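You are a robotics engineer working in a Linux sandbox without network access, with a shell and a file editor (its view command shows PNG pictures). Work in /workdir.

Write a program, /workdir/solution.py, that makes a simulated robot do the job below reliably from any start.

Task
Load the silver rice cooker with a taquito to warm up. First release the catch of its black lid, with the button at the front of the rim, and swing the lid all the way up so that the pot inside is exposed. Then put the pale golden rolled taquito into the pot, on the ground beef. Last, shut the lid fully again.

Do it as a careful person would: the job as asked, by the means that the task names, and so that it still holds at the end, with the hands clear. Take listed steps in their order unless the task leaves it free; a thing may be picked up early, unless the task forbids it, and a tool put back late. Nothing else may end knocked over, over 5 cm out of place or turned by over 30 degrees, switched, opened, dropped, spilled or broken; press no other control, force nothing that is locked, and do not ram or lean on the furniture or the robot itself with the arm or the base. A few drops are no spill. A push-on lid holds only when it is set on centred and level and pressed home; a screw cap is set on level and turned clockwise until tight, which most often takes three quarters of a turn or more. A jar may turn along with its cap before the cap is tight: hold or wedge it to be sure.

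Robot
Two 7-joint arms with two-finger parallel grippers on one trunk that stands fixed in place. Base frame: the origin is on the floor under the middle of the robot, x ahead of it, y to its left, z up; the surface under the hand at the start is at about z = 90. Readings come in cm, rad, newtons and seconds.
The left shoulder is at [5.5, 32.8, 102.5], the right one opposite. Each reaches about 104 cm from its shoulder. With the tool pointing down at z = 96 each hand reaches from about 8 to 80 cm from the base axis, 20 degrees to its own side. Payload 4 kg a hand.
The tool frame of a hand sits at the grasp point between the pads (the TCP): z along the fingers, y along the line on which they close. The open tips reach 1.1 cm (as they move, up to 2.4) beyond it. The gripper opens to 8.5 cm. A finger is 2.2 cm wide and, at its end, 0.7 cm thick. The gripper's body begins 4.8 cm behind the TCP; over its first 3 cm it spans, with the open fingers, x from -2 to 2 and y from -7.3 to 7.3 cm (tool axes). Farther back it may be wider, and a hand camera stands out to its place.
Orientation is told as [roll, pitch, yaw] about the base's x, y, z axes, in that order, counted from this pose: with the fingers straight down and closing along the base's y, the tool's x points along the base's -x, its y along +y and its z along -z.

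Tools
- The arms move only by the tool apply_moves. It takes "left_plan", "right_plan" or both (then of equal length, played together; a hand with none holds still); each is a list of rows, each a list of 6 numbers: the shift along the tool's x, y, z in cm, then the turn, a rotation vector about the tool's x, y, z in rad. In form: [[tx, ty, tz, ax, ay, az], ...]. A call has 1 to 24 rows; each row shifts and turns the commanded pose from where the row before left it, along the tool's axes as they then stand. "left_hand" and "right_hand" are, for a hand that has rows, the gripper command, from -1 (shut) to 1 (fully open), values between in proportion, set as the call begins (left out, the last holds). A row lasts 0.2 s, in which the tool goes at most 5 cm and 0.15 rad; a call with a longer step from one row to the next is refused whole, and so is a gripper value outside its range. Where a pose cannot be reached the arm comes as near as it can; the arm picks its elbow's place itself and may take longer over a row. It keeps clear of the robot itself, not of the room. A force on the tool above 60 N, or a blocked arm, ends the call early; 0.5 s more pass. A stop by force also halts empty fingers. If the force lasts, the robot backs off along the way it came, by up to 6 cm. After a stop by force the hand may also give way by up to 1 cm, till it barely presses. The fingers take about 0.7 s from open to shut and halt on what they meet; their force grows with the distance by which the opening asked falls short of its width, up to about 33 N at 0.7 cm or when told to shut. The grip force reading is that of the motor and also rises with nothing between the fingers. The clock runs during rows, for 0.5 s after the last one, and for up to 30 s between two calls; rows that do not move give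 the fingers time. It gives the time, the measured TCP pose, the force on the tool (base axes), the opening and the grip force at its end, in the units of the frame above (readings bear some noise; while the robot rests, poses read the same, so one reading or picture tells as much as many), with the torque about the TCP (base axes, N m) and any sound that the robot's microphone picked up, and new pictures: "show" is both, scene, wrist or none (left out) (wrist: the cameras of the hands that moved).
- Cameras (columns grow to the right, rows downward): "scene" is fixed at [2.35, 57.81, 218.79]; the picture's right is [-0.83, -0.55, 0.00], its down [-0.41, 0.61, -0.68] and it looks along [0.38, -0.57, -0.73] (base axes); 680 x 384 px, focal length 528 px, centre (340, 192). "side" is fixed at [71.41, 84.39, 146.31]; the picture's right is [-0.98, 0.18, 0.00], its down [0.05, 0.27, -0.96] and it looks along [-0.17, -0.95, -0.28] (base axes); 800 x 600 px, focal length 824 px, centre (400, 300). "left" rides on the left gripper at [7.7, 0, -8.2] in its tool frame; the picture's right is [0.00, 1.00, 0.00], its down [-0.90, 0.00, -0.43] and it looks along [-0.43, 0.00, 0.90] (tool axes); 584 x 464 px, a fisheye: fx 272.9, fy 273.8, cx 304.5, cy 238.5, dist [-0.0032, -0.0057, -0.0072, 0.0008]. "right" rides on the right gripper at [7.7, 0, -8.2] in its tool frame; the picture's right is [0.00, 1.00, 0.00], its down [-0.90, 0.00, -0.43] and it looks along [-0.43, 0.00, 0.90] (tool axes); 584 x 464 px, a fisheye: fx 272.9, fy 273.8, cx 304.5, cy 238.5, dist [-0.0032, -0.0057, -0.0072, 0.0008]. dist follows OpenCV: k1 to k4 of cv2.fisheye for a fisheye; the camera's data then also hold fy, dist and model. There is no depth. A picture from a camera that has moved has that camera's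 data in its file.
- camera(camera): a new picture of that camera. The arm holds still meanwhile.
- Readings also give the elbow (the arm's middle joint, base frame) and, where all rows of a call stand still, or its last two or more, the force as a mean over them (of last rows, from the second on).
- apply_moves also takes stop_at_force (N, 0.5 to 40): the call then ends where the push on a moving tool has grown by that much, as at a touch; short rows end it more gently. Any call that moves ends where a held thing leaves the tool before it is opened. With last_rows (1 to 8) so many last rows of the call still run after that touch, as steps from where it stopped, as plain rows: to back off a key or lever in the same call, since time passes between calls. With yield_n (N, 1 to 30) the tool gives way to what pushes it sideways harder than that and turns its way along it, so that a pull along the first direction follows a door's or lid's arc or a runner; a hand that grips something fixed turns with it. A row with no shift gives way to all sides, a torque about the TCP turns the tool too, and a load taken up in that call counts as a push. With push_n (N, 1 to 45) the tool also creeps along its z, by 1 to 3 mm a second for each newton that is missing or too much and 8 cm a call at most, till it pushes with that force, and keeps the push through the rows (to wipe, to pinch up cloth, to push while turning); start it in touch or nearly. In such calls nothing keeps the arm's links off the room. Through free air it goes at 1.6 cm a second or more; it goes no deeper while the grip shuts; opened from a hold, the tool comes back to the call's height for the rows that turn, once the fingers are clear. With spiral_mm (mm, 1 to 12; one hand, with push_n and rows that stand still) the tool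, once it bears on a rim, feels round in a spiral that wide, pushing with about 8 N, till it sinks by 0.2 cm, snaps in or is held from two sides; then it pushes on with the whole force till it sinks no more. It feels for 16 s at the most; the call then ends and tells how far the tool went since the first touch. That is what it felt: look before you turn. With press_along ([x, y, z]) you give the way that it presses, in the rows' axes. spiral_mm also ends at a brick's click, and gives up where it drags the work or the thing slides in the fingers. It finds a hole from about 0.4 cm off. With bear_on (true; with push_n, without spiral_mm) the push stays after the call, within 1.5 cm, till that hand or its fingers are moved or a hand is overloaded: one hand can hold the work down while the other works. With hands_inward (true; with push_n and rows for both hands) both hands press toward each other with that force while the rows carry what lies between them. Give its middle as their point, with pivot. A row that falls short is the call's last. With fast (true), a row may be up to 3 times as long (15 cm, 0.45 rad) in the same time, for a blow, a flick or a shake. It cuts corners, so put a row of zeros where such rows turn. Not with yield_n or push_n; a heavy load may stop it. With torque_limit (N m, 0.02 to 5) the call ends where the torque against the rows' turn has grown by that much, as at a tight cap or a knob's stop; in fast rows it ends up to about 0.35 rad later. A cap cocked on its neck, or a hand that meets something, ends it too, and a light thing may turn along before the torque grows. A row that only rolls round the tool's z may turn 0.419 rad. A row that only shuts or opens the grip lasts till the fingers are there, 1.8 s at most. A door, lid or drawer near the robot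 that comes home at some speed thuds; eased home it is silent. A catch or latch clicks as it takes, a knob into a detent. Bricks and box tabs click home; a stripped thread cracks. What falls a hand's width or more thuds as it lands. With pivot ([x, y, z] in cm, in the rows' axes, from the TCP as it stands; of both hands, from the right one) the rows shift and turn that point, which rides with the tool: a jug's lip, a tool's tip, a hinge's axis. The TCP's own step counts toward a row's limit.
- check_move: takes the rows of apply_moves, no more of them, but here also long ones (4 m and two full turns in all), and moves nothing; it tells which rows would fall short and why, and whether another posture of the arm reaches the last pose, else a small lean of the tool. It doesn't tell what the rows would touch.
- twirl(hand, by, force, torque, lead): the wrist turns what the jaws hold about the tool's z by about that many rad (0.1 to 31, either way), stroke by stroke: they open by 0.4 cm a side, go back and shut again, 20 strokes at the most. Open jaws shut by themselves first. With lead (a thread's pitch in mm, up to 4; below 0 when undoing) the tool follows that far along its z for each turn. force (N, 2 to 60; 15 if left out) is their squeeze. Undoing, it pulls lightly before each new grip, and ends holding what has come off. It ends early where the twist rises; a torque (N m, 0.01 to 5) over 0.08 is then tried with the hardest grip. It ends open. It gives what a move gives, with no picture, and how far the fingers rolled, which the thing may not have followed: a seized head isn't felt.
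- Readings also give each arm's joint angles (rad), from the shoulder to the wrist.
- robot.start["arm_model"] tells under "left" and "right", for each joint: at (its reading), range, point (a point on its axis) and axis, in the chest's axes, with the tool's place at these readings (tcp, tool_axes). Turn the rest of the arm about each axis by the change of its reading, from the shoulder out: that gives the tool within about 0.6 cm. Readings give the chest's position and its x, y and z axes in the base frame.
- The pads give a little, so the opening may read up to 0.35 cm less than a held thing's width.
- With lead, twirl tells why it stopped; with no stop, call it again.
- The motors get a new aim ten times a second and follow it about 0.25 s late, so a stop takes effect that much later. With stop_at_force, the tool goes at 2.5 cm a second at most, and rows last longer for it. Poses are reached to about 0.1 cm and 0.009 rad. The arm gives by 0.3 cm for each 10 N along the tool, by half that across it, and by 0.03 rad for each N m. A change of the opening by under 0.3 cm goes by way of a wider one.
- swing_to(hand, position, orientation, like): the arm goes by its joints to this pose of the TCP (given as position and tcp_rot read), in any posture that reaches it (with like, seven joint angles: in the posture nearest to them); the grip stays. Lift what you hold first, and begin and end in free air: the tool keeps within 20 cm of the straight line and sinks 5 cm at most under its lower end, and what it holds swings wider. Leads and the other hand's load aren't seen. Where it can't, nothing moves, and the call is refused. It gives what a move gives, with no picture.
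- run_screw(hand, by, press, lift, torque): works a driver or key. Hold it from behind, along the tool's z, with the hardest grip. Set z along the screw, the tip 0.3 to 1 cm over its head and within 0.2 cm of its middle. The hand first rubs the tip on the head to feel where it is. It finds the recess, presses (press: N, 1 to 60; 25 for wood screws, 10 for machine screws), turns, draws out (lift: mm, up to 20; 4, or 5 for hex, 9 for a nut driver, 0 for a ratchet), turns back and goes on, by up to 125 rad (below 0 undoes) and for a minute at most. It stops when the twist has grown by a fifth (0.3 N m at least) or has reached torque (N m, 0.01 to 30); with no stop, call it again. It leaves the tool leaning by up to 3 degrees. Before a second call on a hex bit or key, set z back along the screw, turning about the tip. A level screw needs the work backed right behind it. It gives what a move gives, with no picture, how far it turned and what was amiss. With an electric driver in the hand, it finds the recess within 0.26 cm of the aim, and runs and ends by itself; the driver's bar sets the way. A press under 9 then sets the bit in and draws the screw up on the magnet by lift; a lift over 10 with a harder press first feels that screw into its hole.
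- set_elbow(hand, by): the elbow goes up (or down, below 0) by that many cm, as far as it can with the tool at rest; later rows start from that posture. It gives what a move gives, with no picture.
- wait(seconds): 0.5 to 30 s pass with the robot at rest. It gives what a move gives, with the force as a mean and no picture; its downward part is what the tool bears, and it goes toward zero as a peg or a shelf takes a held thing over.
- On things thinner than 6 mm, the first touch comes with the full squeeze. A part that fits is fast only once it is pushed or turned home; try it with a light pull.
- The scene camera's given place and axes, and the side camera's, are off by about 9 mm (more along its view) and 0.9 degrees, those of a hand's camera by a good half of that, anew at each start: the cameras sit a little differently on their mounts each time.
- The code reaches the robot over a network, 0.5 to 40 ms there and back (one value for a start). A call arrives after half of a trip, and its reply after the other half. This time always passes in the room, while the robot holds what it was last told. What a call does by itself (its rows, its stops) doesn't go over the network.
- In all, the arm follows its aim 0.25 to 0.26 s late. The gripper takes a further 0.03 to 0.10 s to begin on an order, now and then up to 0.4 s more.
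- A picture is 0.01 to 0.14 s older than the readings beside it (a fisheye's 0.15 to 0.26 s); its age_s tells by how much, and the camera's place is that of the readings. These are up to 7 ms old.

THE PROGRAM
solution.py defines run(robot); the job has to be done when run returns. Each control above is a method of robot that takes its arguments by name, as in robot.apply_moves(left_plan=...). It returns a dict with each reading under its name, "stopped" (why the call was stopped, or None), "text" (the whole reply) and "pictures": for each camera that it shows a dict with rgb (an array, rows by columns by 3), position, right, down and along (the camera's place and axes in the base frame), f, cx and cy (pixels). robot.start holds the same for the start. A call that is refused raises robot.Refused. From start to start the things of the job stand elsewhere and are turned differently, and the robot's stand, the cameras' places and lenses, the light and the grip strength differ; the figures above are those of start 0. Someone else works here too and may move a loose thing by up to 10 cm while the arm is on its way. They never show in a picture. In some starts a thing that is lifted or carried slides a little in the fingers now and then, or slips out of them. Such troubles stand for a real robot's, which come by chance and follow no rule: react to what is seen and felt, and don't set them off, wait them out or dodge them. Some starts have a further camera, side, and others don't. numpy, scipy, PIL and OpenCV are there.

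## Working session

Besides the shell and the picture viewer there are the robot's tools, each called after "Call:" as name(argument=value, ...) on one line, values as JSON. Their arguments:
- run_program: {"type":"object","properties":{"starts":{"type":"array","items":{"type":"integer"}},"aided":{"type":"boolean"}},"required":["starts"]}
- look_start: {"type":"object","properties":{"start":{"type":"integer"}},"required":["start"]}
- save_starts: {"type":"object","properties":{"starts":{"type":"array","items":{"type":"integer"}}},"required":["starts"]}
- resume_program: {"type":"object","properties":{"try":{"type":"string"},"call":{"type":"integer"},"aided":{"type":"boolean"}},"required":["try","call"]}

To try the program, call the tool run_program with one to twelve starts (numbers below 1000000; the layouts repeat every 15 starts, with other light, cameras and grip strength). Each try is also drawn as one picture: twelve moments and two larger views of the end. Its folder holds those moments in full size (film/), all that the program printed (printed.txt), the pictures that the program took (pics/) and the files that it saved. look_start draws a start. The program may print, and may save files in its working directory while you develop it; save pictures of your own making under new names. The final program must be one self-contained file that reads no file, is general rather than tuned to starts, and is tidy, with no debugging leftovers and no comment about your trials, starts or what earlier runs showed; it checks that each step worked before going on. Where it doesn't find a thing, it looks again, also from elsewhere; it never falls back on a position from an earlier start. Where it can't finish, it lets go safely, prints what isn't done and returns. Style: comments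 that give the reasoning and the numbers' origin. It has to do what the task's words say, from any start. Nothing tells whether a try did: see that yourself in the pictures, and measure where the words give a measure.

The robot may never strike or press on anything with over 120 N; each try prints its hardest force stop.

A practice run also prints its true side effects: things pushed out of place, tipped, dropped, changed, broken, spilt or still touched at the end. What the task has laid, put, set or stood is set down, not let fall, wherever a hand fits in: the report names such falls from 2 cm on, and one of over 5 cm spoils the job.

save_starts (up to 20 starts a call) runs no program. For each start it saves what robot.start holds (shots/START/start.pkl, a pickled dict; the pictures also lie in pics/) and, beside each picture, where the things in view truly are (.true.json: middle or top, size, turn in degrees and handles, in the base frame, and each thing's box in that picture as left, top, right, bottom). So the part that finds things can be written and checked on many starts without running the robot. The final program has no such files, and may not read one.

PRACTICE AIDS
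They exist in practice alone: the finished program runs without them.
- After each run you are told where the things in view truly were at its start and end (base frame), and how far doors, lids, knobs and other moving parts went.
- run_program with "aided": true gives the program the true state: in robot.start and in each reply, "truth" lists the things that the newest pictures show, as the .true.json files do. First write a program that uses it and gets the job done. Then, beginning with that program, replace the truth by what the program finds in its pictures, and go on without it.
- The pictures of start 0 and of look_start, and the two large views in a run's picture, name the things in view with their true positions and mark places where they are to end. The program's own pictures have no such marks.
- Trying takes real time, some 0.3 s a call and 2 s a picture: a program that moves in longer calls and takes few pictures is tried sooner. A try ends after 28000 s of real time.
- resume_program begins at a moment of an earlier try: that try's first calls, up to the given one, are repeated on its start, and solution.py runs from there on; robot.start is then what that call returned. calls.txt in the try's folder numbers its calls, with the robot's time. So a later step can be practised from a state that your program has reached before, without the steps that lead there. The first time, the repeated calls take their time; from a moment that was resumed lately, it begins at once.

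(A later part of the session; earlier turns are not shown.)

View /workdir/m0.png

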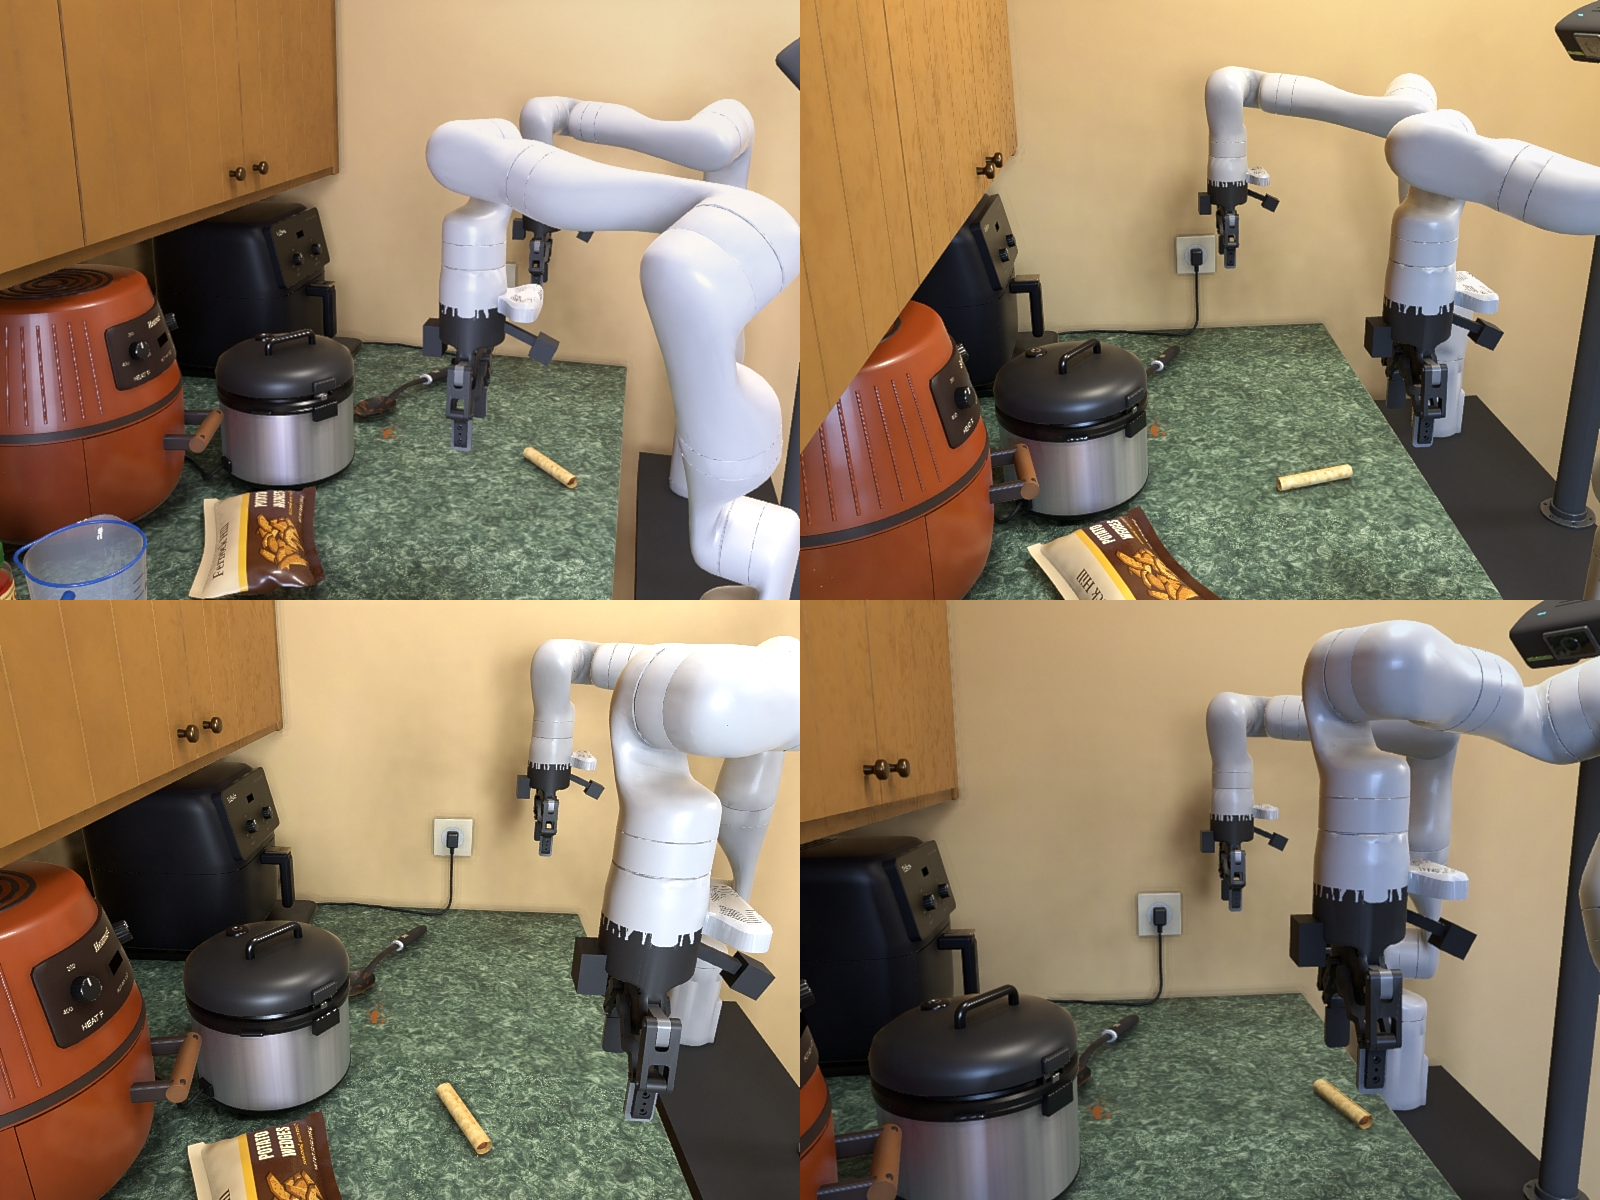

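```bash
cd /workdir; mkdir -p dev; cat > dev/geo.py <<'E'
import numpy as np, json, pickle, cv2
def load(path):
    c=json.load(open(path.replace('.png','.json')))
    for k in('position','right','down','along'): c[k]=np.array(c[k],float)
    c['rgb']=cv2.imread(path)[:,:,::-1].copy()
    return c
def project(c,P):
    P=np.asarray(P,float); d=P-c['position']
    x,y,z=d@c['right'],d@c['down'],d@c['along']
    if c.get('model')=='fisheye':
        r=np.hypot(x,y); th=np.arctan2(r,z); k=c['dist']
        td=th*(1+k[0]*th**2+k[1]*th**4+k[2]*th**6+k[3]*th**8)
        s=td/np.maximum(r,1e-9)
        return np.stack([c['cx']+c['f']*x*s,c['cy']+c['fy']*y*s],-1)
    return np.stack([c['cx']+c['f']*x/z,c['cy']+c.get('fy',c['f'])*y/z],-1)
def ray(c,uv):
    uv=np.asarray(uv,float)
    x=(uv[...,0]-c['cx'])/c['f']; y=(uv[...,1]-c['cy'])/c.get('fy',c['f'])
    if c.get('model')=='fisheye':
        td=np.hypot(x,y); th=td.copy(); k=c['dist']
        for _ in range(10): th=td/(1+k[0]*th**2+k[1]*th**4+k[2]*th**6+k[3]*th**8)
        s=np.sin(th)/np.maximum(td,1e-9); x,y,z=x*s,y*s,np.cos(th)
    else:
        n=np.sqrt(x*x+y*y+1); x,y,z=x/n,y/n,1/n
    return x[...,None]*c['right']+y[...,None]*c['down']+z[...,None]*c['along']
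def tri(obs):
    A=np.zeros((3,3));b=np.zeros(3)
    for o,d in obs:
        M=np.eye(3)-np.outer(d,d);A+=M;b+=M@o
    p=np.linalg.solve(A,b)
    return p,[round(float(np.linalg.norm(np.cross(p-o,d))),2) for o,d in obs]
def onz(c,uv,z):
    d=ray(c,uv); return c['position']+d*((z-c['position'][2])/d[...,2])[...,None]
E
cat > dev/t1.py <<'E'
from geo import *
off={0:(0,0),1:(-5,5),2:(0,5),6:(0,5),9:(-5,10),7:(5,5),8:(5,5),3:(-5,5),12:(-5,10),13:(5,5)}
def o(s,cam,uv):
    c=load(f'../shots/{s}/pics/000_{cam}.png')
    return c['position']-np.array([*off[s],0]),ray(c,np.array(uv))
print('cab corner',tri([o(0,'side',(133,165)),o(1,'side',(338,171)),o(6,'side',(284,727-600)),o(9,'side',(958-800,795-600)),o(0,'scene',(318,54)),o(13,'scene',(962-680,435-384))]))
print('knob1',tri([o(0,'side',(92,165)),o(1,'side',(237,173)),o(6,'side',(187,734-600)),o(9,'side',(876-800,769-600)),o(0,'scene',(199,135))]))
print('knob2',tri([o(0,'side',(105,157)),o(1,'side',(260,167)),o(6,'side',(211,725-600)),o(9,'side',(899-800,768-600)),o(0,'scene',(224,116))]))
c=load('../shots/0/pics/000_side.png');print('counter corner',onz(c,np.array([501,366]),90))
E
cd dev; python3 t1.py
```

```text
cab corner (array([ 89.4811933 , -57.78293212, 129.08405752]), [1.22, 1.1, 0.46, 1.48, 2.23, 0.89])
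knob1 (array([ 86.80573751,  -4.22023485, 135.4925566 ]), [0.81, 0.92, 0.64, 1.16, 2.11])
knob2 (array([ 86.98999784, -13.20394344, 135.36282698]), [0.75, 0.9, 0.77, 1.12, 2.23])
counter corner [ 25.80576378 -58.59699986  90.        ]
```

```bash
cd /workdir; cat > dev/lib.py <<'E'
import numpy as np, cv2, time
from scipy.spatial.transform import Rotation as Rot
R0=np.diag([-1.,1.,-1.])
UP=np.array([0,0,1.])
def hdir(h): return np.array([np.cos(h),np.sin(h),0.])
def aim(h,t):
    f=hdir(h); z=np.sin(t)*f-np.cos(t)*UP; x=np.cos(t)*f+np.sin(t)*UP
    return np.column_stack([x,np.cross(z,x),z])
def rpy(R): return Rot.from_matrix(R@R0.T).as_euler('xyz').tolist()
class Arm:
    def __init__(s,robot,side):
        s.robot=robot;s.side=side;s.last=robot.start
    def get(s,k): return s.last[s.side+'_'+k]
    @property
    def p(s): return np.array(s.get('position'),float)
    @property
    def R(s): return Rot.from_euler('xyz',s.get('tcp_rot')).as_matrix()@R0
    def rows(s,way,step=4.0,turn=0.14):
        p,R=s.p,s.R; out=[]
        for q,S in way:
            q=np.asarray(q,float); S=R if S is None else S
            rv=Rot.from_matrix(R.T@S).as_rotvec()
            n=max(1,int(np.ceil(max(np.linalg.norm(q-p)/step,np.linalg.norm(rv)/turn))))
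            d=(q-p)/n; dR=Rot.from_rotvec(rv/n).as_matrix()
            for i in range(n):
                out.append([*(R.T@d),*(rv/n)]); R=R@dR
            p=q
        return [[float(v) for v in r] for r in out]
    def play(s,rows,grip=None,show=None,**kw):
        for i in range(0,len(rows),24):
            a={s.side+'_plan':rows[i:i+24]}
            if grip is not None: a[s.side+'_hand']=grip
            if show and i+24>=len(rows): a['show']=show
            s.last=s.robot.apply_moves(**a,**kw)
            if s.last['stopped']: break
        return s.last
    def go(s,p,R=None,step=4.0,turn=0.14,**kw):
        return s.play(s.rows([(p,R)],step,turn),**kw)
    def roll(s,a,**kw):
        n=int(np.ceil(abs(a)/0.4))
        return s.play([[0,0,0,0,0,a/n]]*n,**kw)
    def say(s,tag=''):
        r=s.last
        print(tag,'t',r['clock'],'p',s.get('position'),'F',s.get('wrist_force'),'open',s.get('opening'),'gf',s.get('grip_force'),'q',s.get('joint angles'),'elb',s.get('elbow'),'stop',r['stopped'],[ (k,r[k]) for k in r if 'sound' in k])
def truth(r,name):
    t=r.get('truth')
    if isinstance(t,dict):
        t=[x for v in t.values() for x in (v['things'] if isinstance(v,dict) else v)] if 'things' not in t else t['things']
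    for x in t or []:
        if x['name']==name: return x
D=np.radians
E
cat > dev/e1.py <<'E'
def run(robot):
    print(robot.start['truth'])
    L=Arm(robot,'left')
    lid=truth(robot.start,'rice cooker lid'); C=np.array(lid['centre']); C[2]=0
    h=D(-34.8); f=hdir(h)
    L.go(L.p+[0,0,8]); L.say()
    L.roll(D(200)); L.say('rolled')
    L.go([42,22,125],aim(D(-25),D(50)),show='both'); L.say()
    print(L.last['text'])
    L.go(C-f*25+UP*118,aim(h,D(55)),show='both',grip=-1); L.say()
    L.go(C-f*20+UP*104,aim(h,D(75)),show='both'); L.say()
    L.go(C-f*15+UP*100,aim(h,D(80)),show='both'); L.say()
    r=robot.camera(camera='side'); print(r.keys())
    L.go(C-f*20+UP*118,aim(h,D(55))); L.say()
    L.go(C-f*8+UP*120,aim(h,D(45)),show='both'); L.say()
    r=robot.camera(camera='side')
    print(L.last['text'])
E
cat dev/lib.py dev/e1.py > solution.py
```

```text
(no output)
```

Call:
run_program(starts=[0], aided=true)

```text
start 0: the program ran to its end; ended at 16 s after 10 calls; force stops 0; side effects: none; picture: runs/002_start0/film.png
truly, at the start (base frame, cm): rice cooker lid middle [77.6, 1.7, 108.1], turned to 1.2 degrees (shut 0.0, open 91.0); taquito middle [37.0, -26.6, 90.9], turned -80.0 degrees; black air fryer plug middle [54.0, -58.8, 106.2], turned -180.0 degrees; small bowl middle [57.0, 49.5, 92.0], turned -90.0 degrees; cooking spoon middle [65.5, -31.5, 91.5], turned 68.0 degrees; packet drawer middle [44.6, -38.9, 74.2], slid to 0.0 (shut 0.0, open 34.0); potato wedge bag middle [70.8, 27.1, 92.0]; lid release button middle [68.5, 8.0, 102.8], slid to -0.0 (shut 0.0, open 0.4); taco shell middle [60.2, 62.3, 93.2], turned 4.0 degrees
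truly, at the end (base frame, cm): rice cooker lid middle [77.6, 1.7, 108.1], turned to 1.2 degrees (shut 0.0, open 91.0); taquito middle [37.0, -26.6, 90.9], turned -80.0 degrees; lid release button middle [68.5, 8.0, 102.8], slid to -0.0 (shut 0.0, open 0.4); orange air fryer timer dial middle [90.3, 13.4, 116.7], turned to 0.0 degrees (shut 0.0, open 240.0); orange air fryer heat dial middle [87.4, 25.8, 116.7], turned to 0.0 degrees (shut 0.0, open 240.0); rice cooker middle [78.0, 1.4, 98.2], turned -124.0 degrees; black air fryer plug middle [54.0, -58.8, 106.2], turned -180.0 degrees; orange air fryer basket middle [97.5, 21.6, 100.2], turned -77.0 degrees; cooking spoon middle [65.5, -31.5, 91.5], turned 68.0 degrees; potato wedge bag middle [70.8, 27.1, 92.0]; orange air fryer middle [102.7, 22.8, 107.0], turned -77.0 degrees; packet drawer middle [44.6, -38.9, 74.2], slid to 0.0 (shut 0.0, open 34.0); rice cooker cord middle [104.7, 7.3, 91.9]
truly, parts that move: rice cooker lid turns from 0 (shut) to 91 (open) degrees: 1.2 at the start, 1.2 to 1.2 on the way, 1.2 at the end; packet drawer slides from 0 (shut) to 340 (open) mm: 0 at the start, 0 to 0 on the way, 0 at the end; lid release button slides from 0 (shut) to 4 (open) mm: -0 at the start, -0 to -0 on the way, -0 at the end; orange air fryer heat dial turns from 0 (shut) to 240 (open) degrees: 0 at the start, 0 to 0 on the way, 0 at the end; orange air fryer timer dial turns from 0 (shut) to 240 (open) degrees: 0 at the start, 0 to 0 on the way, 0 at the end; linen drawer slides from 0 (shut) to 340 (open) mm: 0 at the start, 0 to 0 on the way, 0 at the end
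 0.0 q [-2.192, 0.475, -2.683, 1.847, 0.284, 0.852, -0.096] elb [-6.57, 47.43, 139.87] stop None []
clock: 6.9
left_position: [42.0, 22.01, 125.07]
left_tcp_rot: [-0.003, 0.874, 2.709]
left_wrist_force: [-0.3, -0.5, 0.0]
left_torque: [-0.04, 0.0, -0.01]
left_opening: 8.55
left_grip_force: 0.0
left_joint angles: [-2.192, 0.475, -2.683, 1.847, 0.284, 0.852, -0.096]
left_elbow: [-6.57, 47.43, 139.87]
right_position: [37.33, -33.55, 112.93]
right_tcp_rot: [0.002, 0.0, 0.0]
right_wrist_force: [0.0, 0.2, -0.3]
right_torque: [-0.02, 0.0, -0.02]
right_opening: 8.5
right_grip_force: 0.1
right_joint angles: [-1.881, -0.312, -1.396, 1.569, -0.309, 1.627, -2.665]
right_elbow: [8.92, -19.98, 142.13]
left joints allow a turn about the tool's z of: [4.014, -3.491]
chest position: [0.01, 0.02, 102.49]
chest axes: [[1.0, 0.0, 0.0], [0.0, 1.0, 0.0], [0.0, 0.0, 1.0]]
 t 8.7 p [56.87, 15.83, 117.9] F [0.8, 0.8, -0.1] open 0.01 gf 26.3 q [-1.222, 0.272, -1.576, 1.827, -0.112, 0.403, 0.468] elb [8.79, 43.18, 143.24] stop None []
 t 10.5 p [61.33, 13.11, 103.99] F [0.3, -1.2, 0.4] open 0.01 gf 26.1 q [-0.679, 0.775, -1.127, 2.248, 0.101, -0.682, 0.654] elb [27.95, 51.58, 132.86] stop None []
 t 11.6 p [65.38, 10.35, 100.07] F [0.2, 0.7, 0.2] open 0.01 gf 26.9 q [-0.522, 0.991, -1.026, 2.169, 0.183, -0.869, 0.749] elb [35.76, 51.22, 126.01] stop None []
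dict_keys(['stopped', 'text', 'taken', 'truth', 'pictures'])
 t 13.4 p [61.25, 13.28, 117.9] F [0.0, 0.4, 0.8] open 0.01 gf 26.6 q [-0.756, 0.257, -1.126, 1.717, -0.161, 0.393, 0.48] elb [12.74, 40.53, 143.43] stop None []
 t 15.6 p [70.97, 6.61, 119.99] F [-1.1, 0.3, -0.3] open 0.01 gf 26.6 q [-0.072, 0.511, -0.674, 1.077, 0.216, 0.869, 0.131] elb [26.03, 35.17, 139.46] stop None []
clock: 15.6
left_position: [70.97, 6.61, 119.99]
left_tcp_rot: [0.003, 0.782, 2.531]
left_wrist_force: [-1.1, 0.3, -0.3]
left_torque: [0.0, -0.02, -0.04]
left_opening: 0.01
left_grip_force: 26.6
left_joint angles: [-0.072, 0.511, -0.674, 1.077, 0.216, 0.869, 0.131]
left_elbow: [26.03, 35.17, 139.46]
right_position: [37.33, -33.55, 112.93]
right_tcp_rot: [0.002, 0.0, 0.0]
right_wrist_force: [0.1, -0.1, 0.3]
right_torque: [0.02, -0.01, 0.01]
right_opening: 8.5
right_grip_force: 0.2
right_joint angles: [-1.881, -0.312, -1.396, 1.569, -0.311, 1.627, -2.665]
right_elbow: [8.92, -19.98, 142.13]
left joints allow a turn about the tool's z of: [3.316, -3.491]
chest position: [0.01, 0.02, 102.49]
chest axes: [[1.0, 0.0, 0.0], [0.0, 1.0, 0.0], [0.0, 0.0, 1.0]]
```

```bash
cd /workdir; ls -R runs/002_start0; cat runs/002_start0/calls.txt; head -c 1500 runs/002_start0/printed.txt
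```

```text
runs/002_start0:
calls.txt
film
film.png
pics
printed.txt
solution.py

runs/002_start0/film:
00_0s.png
01_7s.png
02_7s.png
03_9s.png
04_9s.png
05_10s.png
06_10s.png
07_12s.png
08_12s.png
09_16s.png
10_16s.png
11_16s.png

runs/002_start0/pics:
000_left.json
000_left.png
000_right.json
000_right.png
000_scene.json
000_scene.png
000_side.json
000_side.png
003_left.json
003_left.png
003_scene.json
003_scene.png
004_left.json
004_left.png
004_scene.json
004_scene.png
005_left.json
005_left.png
005_scene.json
005_scene.png
006_left.json
006_left.png
006_scene.json
006_scene.png
007_side.json
007_side.png
009_left.json
009_left.png
009_scene.json
009_scene.png
010_side.json
010_side.png
1 0.9 s apply_moves
2 4.7 s apply_moves
3 6.9 s apply_moves
4 8.7 s apply_moves
5 10.5 s apply_moves
6 11.6 s apply_moves
7 11.6 s camera
8 13.4 s apply_moves
9 15.6 s apply_moves
10 15.6 s camera
[{'name': 'rice cooker lid', 'centre': [77.6, 1.7, 108.1], 'handles': [[76.0, 2.9, 112.3]], 'moves': 'turns', 'axis': [0.57, 0.82, 0.0], 'pivot': [86.5, -4.4, 105.7], 'now': 1.2, 'shut_open': [0.0, 91.0]}, {'name': 'taquito', 'centre': [37.0, -26.6, 90.9], 'size': [11.6, 2.0, 1.8], 'yaw': -80.0, 'tilt': 0, 'foot_top_z': [90.0, 91.8]}, {'name': 'black air fryer plug', 'centre': [54.0, -58.8, 106.2], 'size': [2.6, 4.9, 4.3], 'yaw': -180.0, 'tilt': 90, 'foot_top_z': [103.8, 108.7]}, {'name': 'small bowl', 'centre': [57.0, 49.5, 92.0], 'size': [8.4, 8.2, 4.1], 'yaw': -90.0, 'tilt': 0, 'foot_top_z': [90.0, 94.1]}, {'name': 'cooking spoon', 'centre': [65.5, -31.5, 91.5], 'size': [33.3, 6.4, 3.1], 'yaw': 68.0, 'tilt': 0, 'foot_top_z': [89.9, 93.1]}, {'name': 'packet drawer', 'centre': [44.6, -38.9, 74.2], 'handles': [[25.8, -38.9, 76.5]], 'moves': 'slides', 'axis': [-1.0, 0.0, 0.0], 'now': 0.0, 'shut_open':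 [0.0, 34.0]}, {'name': 'potato wedge bag', 'centre': [70.8, 27.1, 92.0], 'corners': [[83.0, 19.8, 92.2], [73.3, 41.1, 92.4], [58.6, 34.3, 93.0], [68.4, 13.1, 92.9]], 'top_z': 94.7}, {'name': 'lid release button', 'centre': [68.5, 8.0, 102.8], 'handles': [[68.1, 8.3, 102.8]], 'moves': 'slides', 'axis': [0.82, -0.57, 0.0], 'now': -0.0, 'shut_open': [0.0, 0.4]}, {'name': 'taco shell', 'centre': [60.2, 62.3, 93.2], 'size': [12.8, 4.9, 5.4], 'yaw': 4.0, 'tilt': 0, 'foot_top_z': [90.5, 95.9]}]
 t 0.9 p [37.26, 33.62, 120.9] F [0.0, 0.0, 0.0] open 8.55 gf 0.2 q [-1.99, -0.342, -1.358, 1
```

View /workdir/runs/002_start0/film.png

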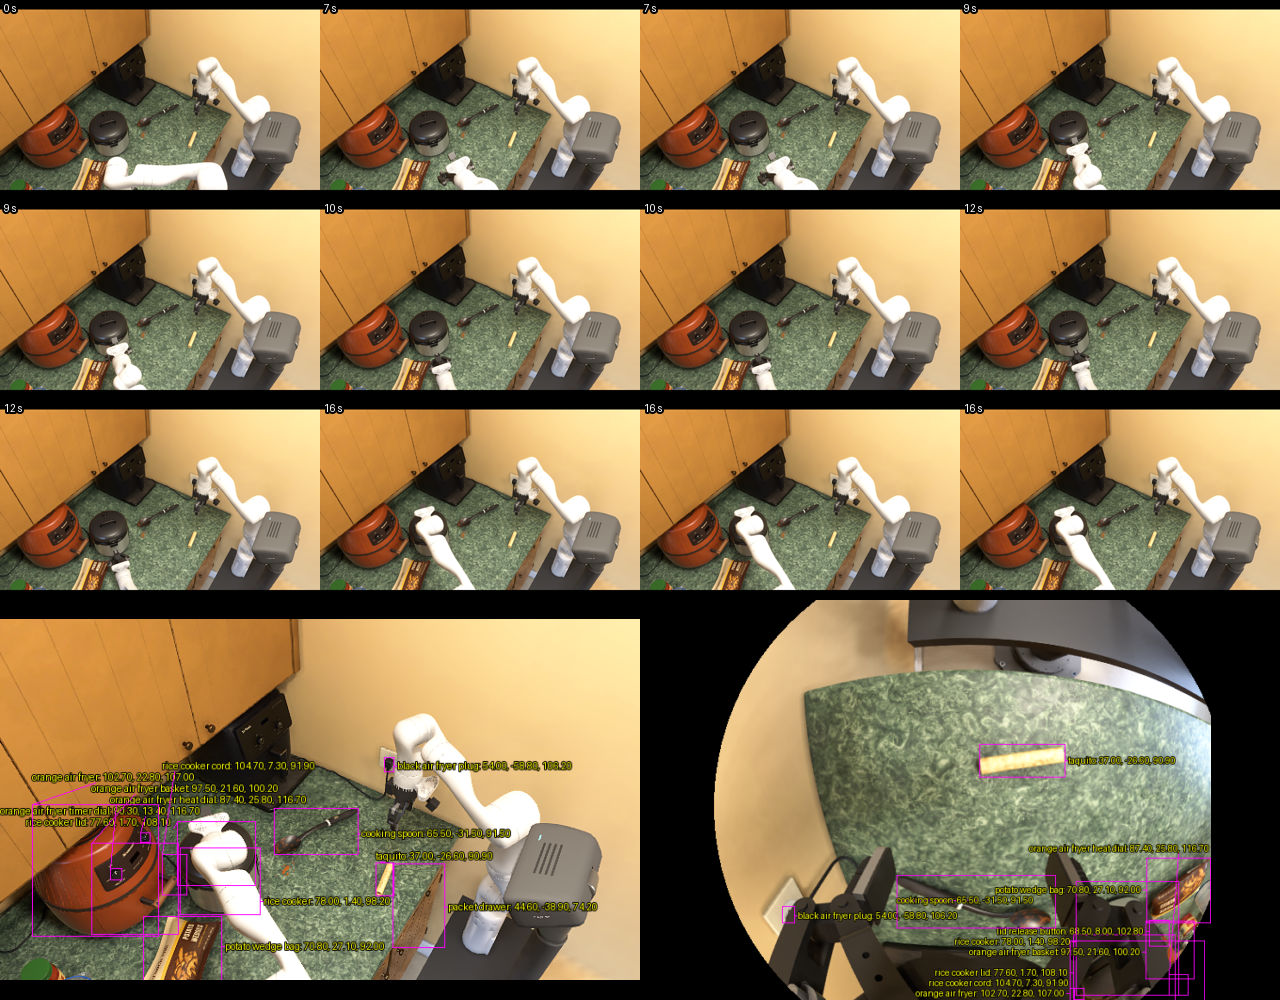

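```bash
cd /workdir; cat > dev/mont.py <<'E'
import sys
from PIL import Image, ImageDraw
out=sys.argv[1]; cols=int(sys.argv[2]); sc=float(sys.argv[3]); fs=sys.argv[4:]
ims=[Image.open(f).convert('RGB') for f in fs]
w=int(max(i.width for i in ims)*sc);h=int(max(i.height for i in ims)*sc)
W=Image.new('RGB',(w*cols,h*((len(ims)+cols-1)//cols)))
for k,i in enumerate(ims):
    i=i.resize((int(i.width*sc),int(i.height*sc)),Image.LANCZOS)
    ImageDraw.Draw(i).text((2,2),'/'.join(fs[k].split('/')[-3:]).replace('/pics',''),fill=(0,255,255))
    W.paste(i,((k%cols)*w,(k//cols)*h))
W.save(out)
E
P=runs/002_start0/pics; python3 dev/mont.py m0.png 3 1.1 $P/00[34569]_left.png; python3 dev/mont.py m1.png 2 1 $P/007_side.png $P/010_side.png
```

```text
(no output)
```

View /workdir/m0.png

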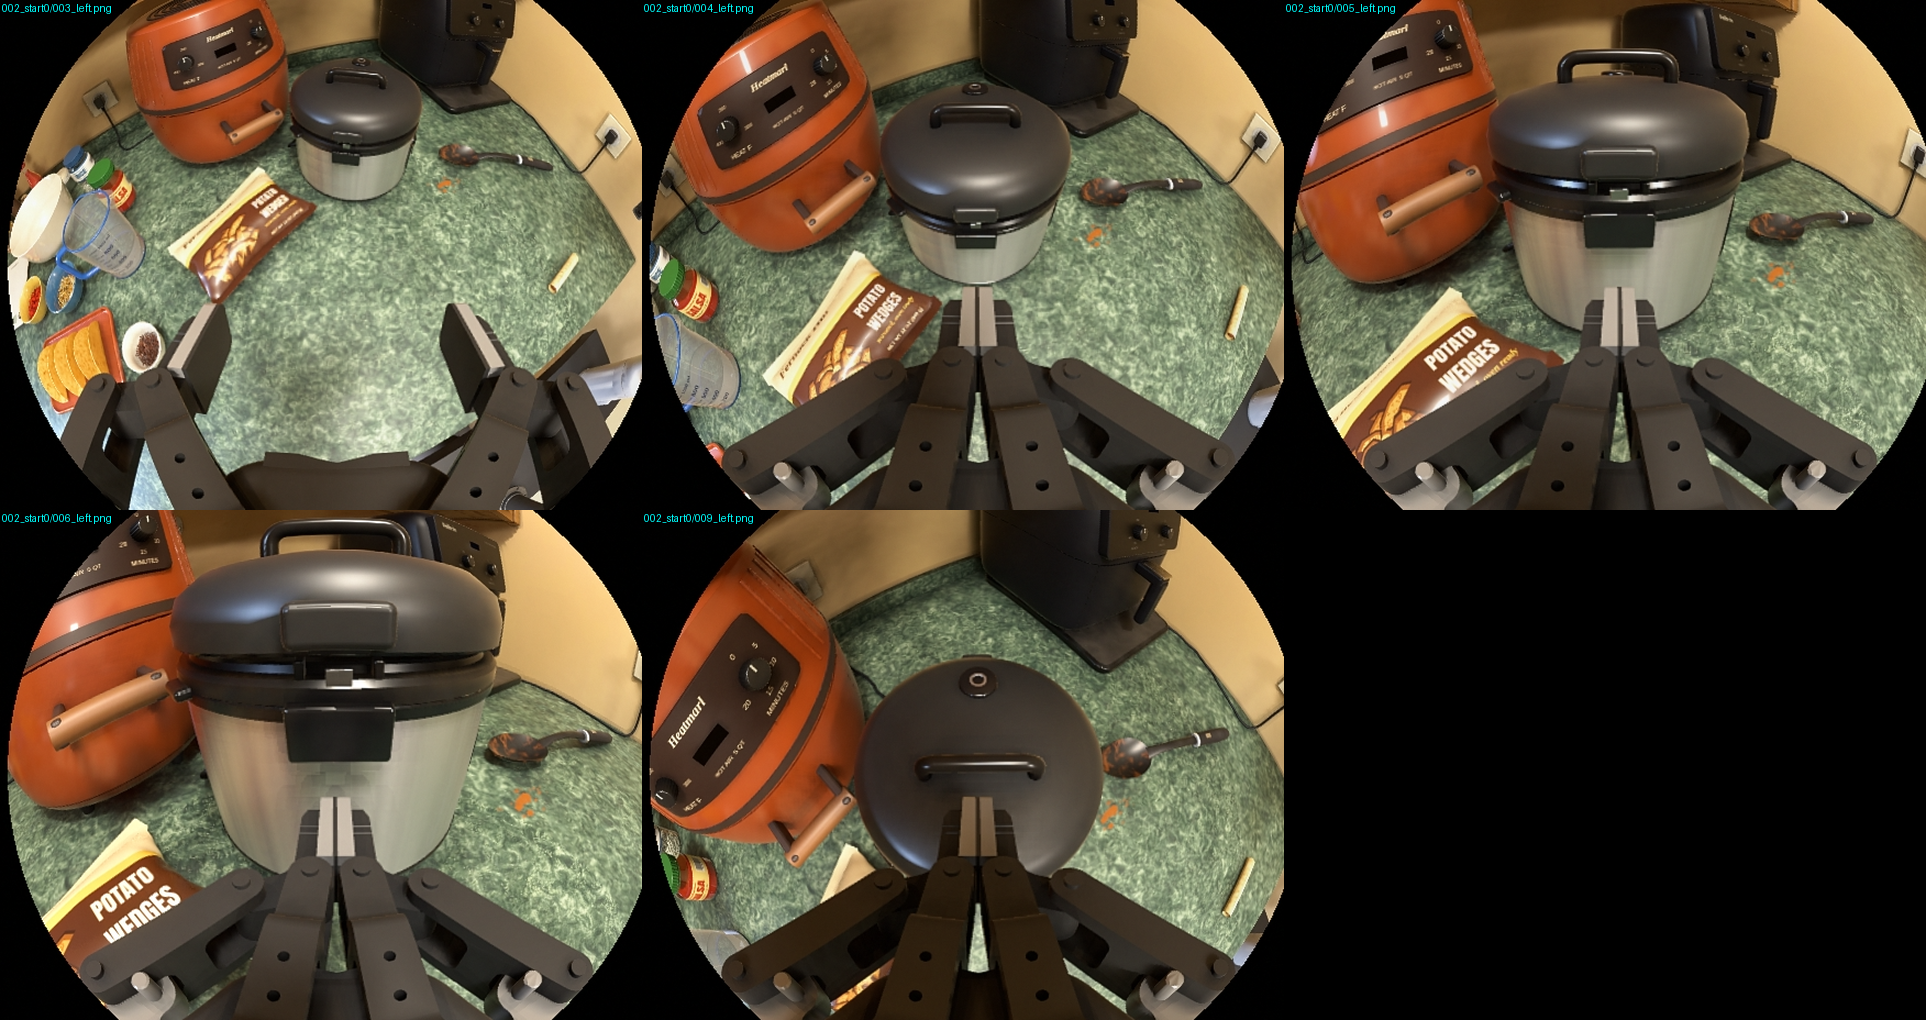

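View /workdir/m1.png

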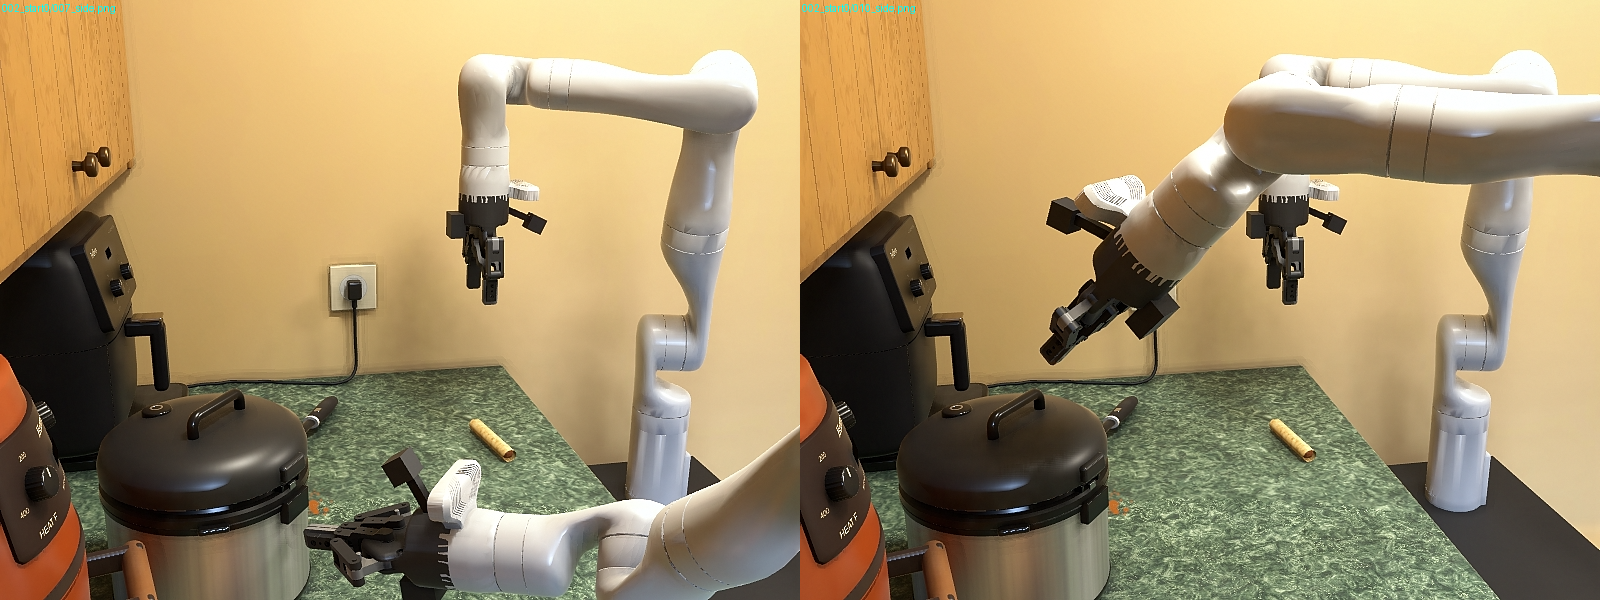

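```bash
cd /workdir; cat > dev/e2.py <<'E'
def run(robot):
    L=Arm(robot,'left')
    lid=truth(robot.start,'rice cooker lid'); piv=np.array(lid['pivot'])
    h=D(-34.8); f=hdir(h); C=piv-f*10.3; C[2]=0
    B=piv-f*22.4; B[2]=102.8
    L.go(L.p+[0,0,8])
    L.roll(D(200))
    L.go([42,22,125],aim(D(-25),D(50)),grip=-1)
    R=aim(h,D(70)); z=R[:,2]
    L.go(B-f*6-z*2.4,R,show='wrist'); L.say()
    L.go(B-f*1-z*2.4,R); L.say()
    for i in range(12):
        r=L.go(L.p+f*0.3,stop_at_force=15); L.say('press %.2f'%((L.p+z*2.4-B)@f))
        print([l for l in r['text'].split('\n') if not l.startswith(('left_','right_','chest'))])
        if r['stopped']: break
    r=robot.camera(camera='side'); print(truth(r,'rice cooker lid'))
    L.go(L.p-f*8,show='both'); L.say(); print(truth(L.last,'rice cooker lid'))
    print(L.last['text'])
    robot.wait(seconds=2)
    r=robot.camera(camera='side'); print(truth(r,'rice cooker lid'))
E
cat dev/lib.py dev/e2.py > solution.py
```

```text
(no output)
```

Call:
run_program(starts=[0], aided=true)

```text
start 0: the program ran to its end; ended at 22 s after 21 calls; force stops 0; side effects: none; picture: runs/003_start0/film.png
truly, at the start (base frame, cm): rice cooker lid middle [77.6, 1.7, 108.1], turned to 1.2 degrees (shut 0.0, open 91.0); taquito middle [37.0, -26.6, 90.9], turned -80.0 degrees; black air fryer plug middle [54.0, -58.8, 106.2], turned -180.0 degrees; small bowl middle [57.0, 49.5, 92.0], turned -90.0 degrees; cooking spoon middle [65.5, -31.5, 91.5], turned 68.0 degrees; packet drawer middle [44.6, -38.9, 74.2], slid to 0.0 (shut 0.0, open 34.0); potato wedge bag middle [70.8, 27.1, 92.0]; lid release button middle [68.5, 8.0, 102.8], slid to -0.0 (shut 0.0, open 0.4); taco shell middle [60.2, 62.3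, 93.2], turned 4.0 degrees
truly, at the end (base frame, cm): rice cooker lid middle [88.6, -5.9, 116.6], turned to 91.0 degrees (shut 0.0, open 91.0); taquito middle [37.0, -26.6, 90.9], turned -80.0 degrees; inner pot middle [77.6, 1.7, 99.8], turned -125.0 degrees; lid release button middle [68.7, 8.0, 102.8], slid to -0.0 (shut 0.0, open 0.4); potato wedge bag middle [70.8, 27.1, 92.0]; rice cooker middle [78.2, 1.3, 98.2], turned -125.0 degrees; black air fryer plug middle [54.0, -58.8, 106.2], turned -180.0 degrees; orange air fryer timer dial middle [90.3, 13.4, 116.7], turned to 0.0 degrees (shut 0.0, open 240.0); orange air fryer heat dial middle [87.4, 25.8, 116.7], turned to 0.0 degrees (shut 0.0, open 240.0); orange air fryer basket middle [97.5, 21.6, 100.2], turned -77.0 degrees; cooking spoon middle [65.5, -31.5, 91.5], turned 68.0 degrees; linen drawer middle [44.6, 3.4, 74.2], slid to 0.0 (shut 0.0, open 34.0); small bowl middle [57.0, 49.5, 92.0], turned -90.0 degrees; packet drawer middle [44.6, -38.9, 74.2], slid to 0.0 (shut 0.0, open 34.0); orange air fryer middle [102.7, 22.8, 107.0], turned -77.0 degrees; measuring jug middle [77.2, 54.2, 97.3], turned 110.0 degrees
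truly, parts that move: rice cooker lid turns from 0 (shut) to 91 (open) degrees: 1.2 at the start, 1.2 to 91 on the way, 91 at the end; packet drawer slides from 0 (shut) to 340 (open) mm: 0 at the start, 0 to 0 on the way, 0 at the end; lid release button slides from 0 (shut) to 4 (open) mm: -0 at the start, -0 to 4 on the way, -0 at the end; orange air fryer timer dial turns from 0 (shut) to 240 (open) degrees: 0 at the start, 0 to 0 on the way, 0 at the end; orange air fryer heat dial turns from 0 (shut) to 240 (open) degrees: 0 at the start, 0 to 0 on the way, 0 at the end; linen drawer slides from 0 (shut) to 340 (open) mm: 0 at the start, 0 to 0 on the way, 0 at the end
gf 23.4 q [-0.445, 0.689, -0.929, 2.023, 0.068, -0.499, 0.527] elb [29.31, 45.34, 135.48] stop None []
['clock: 16.6', "left joints allow a turn about the tool's z of: [6.109, -6.109]"]
press 0.98 t 17.3 p [67.13, 9.22, 104.45] F [-22.2, 14.8, 13.1] open 0.0 gf 23.1 q [-0.44, 0.689, -0.927, 2.016, 0.066, -0.501, 0.527] elb [29.44, 44.94, 135.36] stop None []
['clock: 17.3', "left joints allow a turn about the tool's z of: [6.109, -6.109]"]
press 1.13 t 18.0 p [67.26, 9.13, 104.63] F [-24.4, 15.7, 17.1] open 0.0 gf 23.0 q [-0.436, 0.689, -0.927, 2.011, 0.068, -0.503, 0.529] elb [29.74, 45.05, 135.16] stop None []
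['clock: 18.0', "left joints allow a turn about the tool's z of: [6.109, -6.109]"]
press 1.41 t 18.7 p [67.53, 9.03, 104.79] F [-25.8, 17.3, 18.8] open 0.0 gf 23.1 q [-0.433, 0.693, -0.925, 2.004, 0.068, -0.504, 0.531] elb [29.77, 44.72, 135.15] stop None []
['clock: 18.7', "left joints allow a turn about the tool's z of: [6.109, -6.109]"]
{'name': 'rice cooker lid', 'centre': [90.2, -7.0, 115.9], 'handles': [[93.8, -9.5, 117.6]], 'moves': 'turns', 'axis': [0.57, 0.82, 0.0], 'pivot': [87.6, -5.2, 105.3], 'now': 91.0, 'shut_open': [0.0, 91.0]}
 t 19.8 p [61.78, 12.9, 103.8] F [-0.3, 0.9, 0.0] open 0.0 gf 26.6 q [-0.62, 0.642, -1.03, 2.194, 0.122, -0.545, 0.503] elb [25.81, 48.22, 136.38] stop None []
{'name': 'rice cooker lid', 'centre': [88.6, -5.9, 116.6], 'handles': [[92.0, -8.3, 118.5]], 'moves': 'turns', 'axis': [0.57, 0.82, 0.0], 'pivot': [86.7, -4.5, 105.7], 'now': 91.0, 'shut_open': [0.0, 91.0]}
clock: 19.8
left_position: [61.78, 12.9, 103.8]
left_tcp_rot: [-0.003, 1.224, 2.534]
left_wrist_force: [-0.3, 0.9, 0.0]
left_torque: [-0.06, -0.01, 0.0]
left_opening: 0.0
left_grip_force: 26.6
left_joint angles: [-0.62, 0.642, -1.03, 2.194, 0.122, -0.545, 0.503]
left_elbow: [25.81, 48.22, 136.38]
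right_position: [37.35, -33.56, 112.91]
right_tcp_rot: [0.002, 0.0, 0.0]
right_wrist_force: [-0.7, -0.4, -1.3]
right_torque: [0.0, 0.01, 0.02]
right_opening: 8.5
right_grip_force: 0.1
right_joint angles: [-1.883, -0.312, -1.398, 1.569, -0.311, 1.627, -2.665]
right_elbow: [8.92, -19.98, 142.13]
left joints allow a turn about the tool's z of: [3.491, -5.934]
chest position: [-0.0, 0.0, 102.49]
chest axes: [[1.0, 0.0, 0.0], [0.0, 1.0, 0.0], [0.0, 0.0, 1.0]]
{'name': 'rice cooker lid', 'centre': [88.6, -5.9, 116.6], 'handles': [[92.0, -8.3, 118.5]], 'moves': 'turns', 'axis': [0.57, 0.82, 0.0], 'pivot': [86.7, -4.5, 105.7], 'now': 91.0, 'shut_open': [0.0, 91.0]}
```

```bash
cd /workdir; cut -c1-260 runs/003_start0/printed.txt | head -32; P=runs/003_start0/pics; ls $P; python3 dev/mont.py m0.png 2 1.1 $P/004_left.png $P/019_left.png $P/018_side.png $P/021_side.png
```

```text
 t 9.2 p [61.42, 12.93, 103.67] F [0.7, -0.3, -0.4] open 0.0 gf 27.0 q [-0.625, 0.641, -1.031, 2.206, 0.131, -0.553, 0.497] elb [25.6, 48.31, 136.61] stop None []
 t 10.1 p [65.47, 10.35, 103.48] F [-0.7, -0.1, 0.8] open 0.0 gf 26.8 q [-0.485, 0.679, -0.949, 2.072, 0.079, -0.511, 0.524] elb [28.34, 46.02, 135.17] stop None []
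press -0.76 t 10.8 p [65.69, 10.19, 103.61] F [0.3, 0.5, 0.5] open 0.0 gf 26.9 q [-0.48, 0.679, -0.946, 2.065, 0.075, -0.506, 0.524] elb [28.59, 45.6, 135.7] stop None []
['clock: 10.8', "left joints allow a turn about the tool's z of: [5.236, -6.109]"]
press -0.46 t 11.5 p [65.91, 9.99, 103.59] F [0.1, 0.0, 0.6] open 0.0 gf 26.7 q [-0.471, 0.682, -0.941, 2.058, 0.072, -0.506, 0.525] elb [29.15, 45.88, 135.51] stop None []
['clock: 11.5', "left joints allow a turn about the tool's z of: [5.411, -6.109]"]
press -0.25 t 12.2 p [66.11, 9.91, 103.6] F [-0.7, 0.5, 0.1] open 0.0 gf 22.9 q [-0.466, 0.684, -0.937, 2.051, 0.07, -0.501, 0.525] elb [29.13, 45.5, 135.52] stop None []
['clock: 12.2', "left joints allow a turn about the tool's z of: [6.109, -6.109]"]
press -0.04 t 13.0 p [66.3, 9.8, 103.61] F [-2.5, 2.0, 0.1] open 0.0 gf 23.1 q [-0.459, 0.684, -0.934, 2.044, 0.068, -0.499, 0.527] elb [29.16, 45.32, 135.36] stop None []
['clock: 13.0', "left joints allow a turn about the tool's z of: [6.109, -6.109]", 'heard: click']
press 0.10 t 13.7 p [66.4, 9.71, 103.55] F [-5.6, 3.6, 1.3] open 0.0 gf 22.7 q [-0.457, 0.688, -0.932, 2.039, 0.068, -0.496, 0.527] elb [29.49, 45.39, 135.33] stop None []
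['clock: 13.7', "left joints allow a turn about the tool's z of: [6.109, -6.109]"]
press 0.12 t 14.4 p [66.42, 9.7, 103.56] F [-13.6, 8.5, 2.7] open 0.0 gf 23.1 q [-0.456, 0.689, -0.93, 2.039, 0.07, -0.496, 0.527] elb [29.49, 45.39, 135.33] stop None []
['clock: 14.4', "left joints allow a turn about the tool's z of: [6.109, -6.109]"]
press 0.27 t 15.1 p [66.54, 9.61, 103.71] F [-16.0, 9.7, 5.4] open 0.0 gf 22.9 q [-0.454, 0.689, -0.932, 2.033, 0.07, -0.496, 0.527] elb [29.49, 45.39, 135.33] stop None []
['clock: 15.1', "left joints allow a turn about the tool's z of: [6.109, -6.109]"]
press 0.51 t 15.8 p [66.74, 9.47, 103.99] F [-18.1, 11.6, 9.0] open 0.0 gf 22.7 q [-0.449, 0.688, -0.93, 2.028, 0.066, -0.497, 0.527] elb [29.31, 45.34, 135.48] stop None []
['clock: 15.8', "left joints allow a turn about the tool's z of: [6.109, -6.109]"]
press 0.72 t 16.6 p [66.93, 9.38, 104.2] F [-20.6, 13.3, 10.6] open 0.0 gf 23.4 q [-0.445, 0.689, -0.929, 2.023, 0.068, -0.499, 0.527] elb [29.31, 45.34, 135.48] stop None []
['clock: 16.6', "left joints allow a turn about the tool's z of: [6.109, -6.109]"]
press 0.98 t 17.3 p [67.13, 9.22, 104.45] F [-22.2, 14.8, 13.1] open 0.0 gf 23.1 q [-0.44, 0.689, -0.927, 2.016, 0.066, -0.501, 0.527] elb [29.44, 44.94, 135.36] stop None []
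['clock: 17.3', "left joints allow a turn about the tool's z of: [6.109, -6.109]"]
press 1.13 t 18.0 p [67.26, 9.13, 104.63] F [-24.4, 15.7, 17.1] open 0.0 gf 23.0 q [-0.436, 0.689, -0.927, 2.011, 0.068, -0.503, 0.529] elb [29.74, 45.05, 135.16] stop None []
['clock: 18.0', "left joints allow a turn about the tool's z of: [6.109, -6.109]"]
press 1.41 t 18.7 p [67.53, 9.03, 104.79] F [-25.8, 17.3, 18.8] open 0.0 gf 23.1 q [-0.433, 0.693, -0.925, 2.004, 0.068, -0.504, 0.531] elb [29.77, 44.72, 135.15] stop None []
['clock: 18.7', "left joints allow a turn about the tool's z of: [6.109, -6.109]"]
{'name': 'rice cooker lid', 'centre': [90.2, -7.0, 115.9], 'handles': [[93.8, -9.5, 117.6]], 'moves': 'turns', 'axis': [0.57, 0.82, 0.0], 'pivot': [87.6, -5.2, 105.3], 'now': 91.0, 'shut_open': [0.0, 91.0]}
 t 19.8 p [61.78, 12.9, 103.8] F [-0.3, 0.9, 0.0] open 0.0 gf 26.6 q [-0.62, 0.642, -1.03, 2.194, 0.122, -0.545, 0.503] elb [25.81, 48.22, 136.38] stop None []
{'name': 'rice cooker lid', 'centre': [88.6, -5.9, 116.6], 'handles': [[92.0, -8.3, 118.5]], 'moves': 'turns', 'axis': [0.57, 0.82, 0.0], 'pivot': [86.7, -4.5, 105.7], 'now': 91.0, 'shut_open': [0.0, 91.0]}
clock: 19.8
left_position: [61.78, 12.9, 103.8]
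left_tcp_rot: [-0.003, 1.224, 2.534]
000_left.json
000_left.png
000_right.json
000_right.png
000_scene.json
000_scene.png
000_side.json
000_side.png
005_left.json
005_left.png
021_side.json
021_side.png
022_left.json
022_left.png
022_scene.json
022_scene.png
024_side.json
024_side.pngTraceback (most recent call last):
  File "/workdir/dev/mont.py", line 4, in <module>
    ims=[Image.open(f).convert('RGB') for f in fs]
         ~~~~~~~~~~^^^
    fp = builtins.open(filename, "rb")
FileNotFoundError: [Errno 2] No such file or directory: 'runs/003_start0/pics/004_left.png'
```

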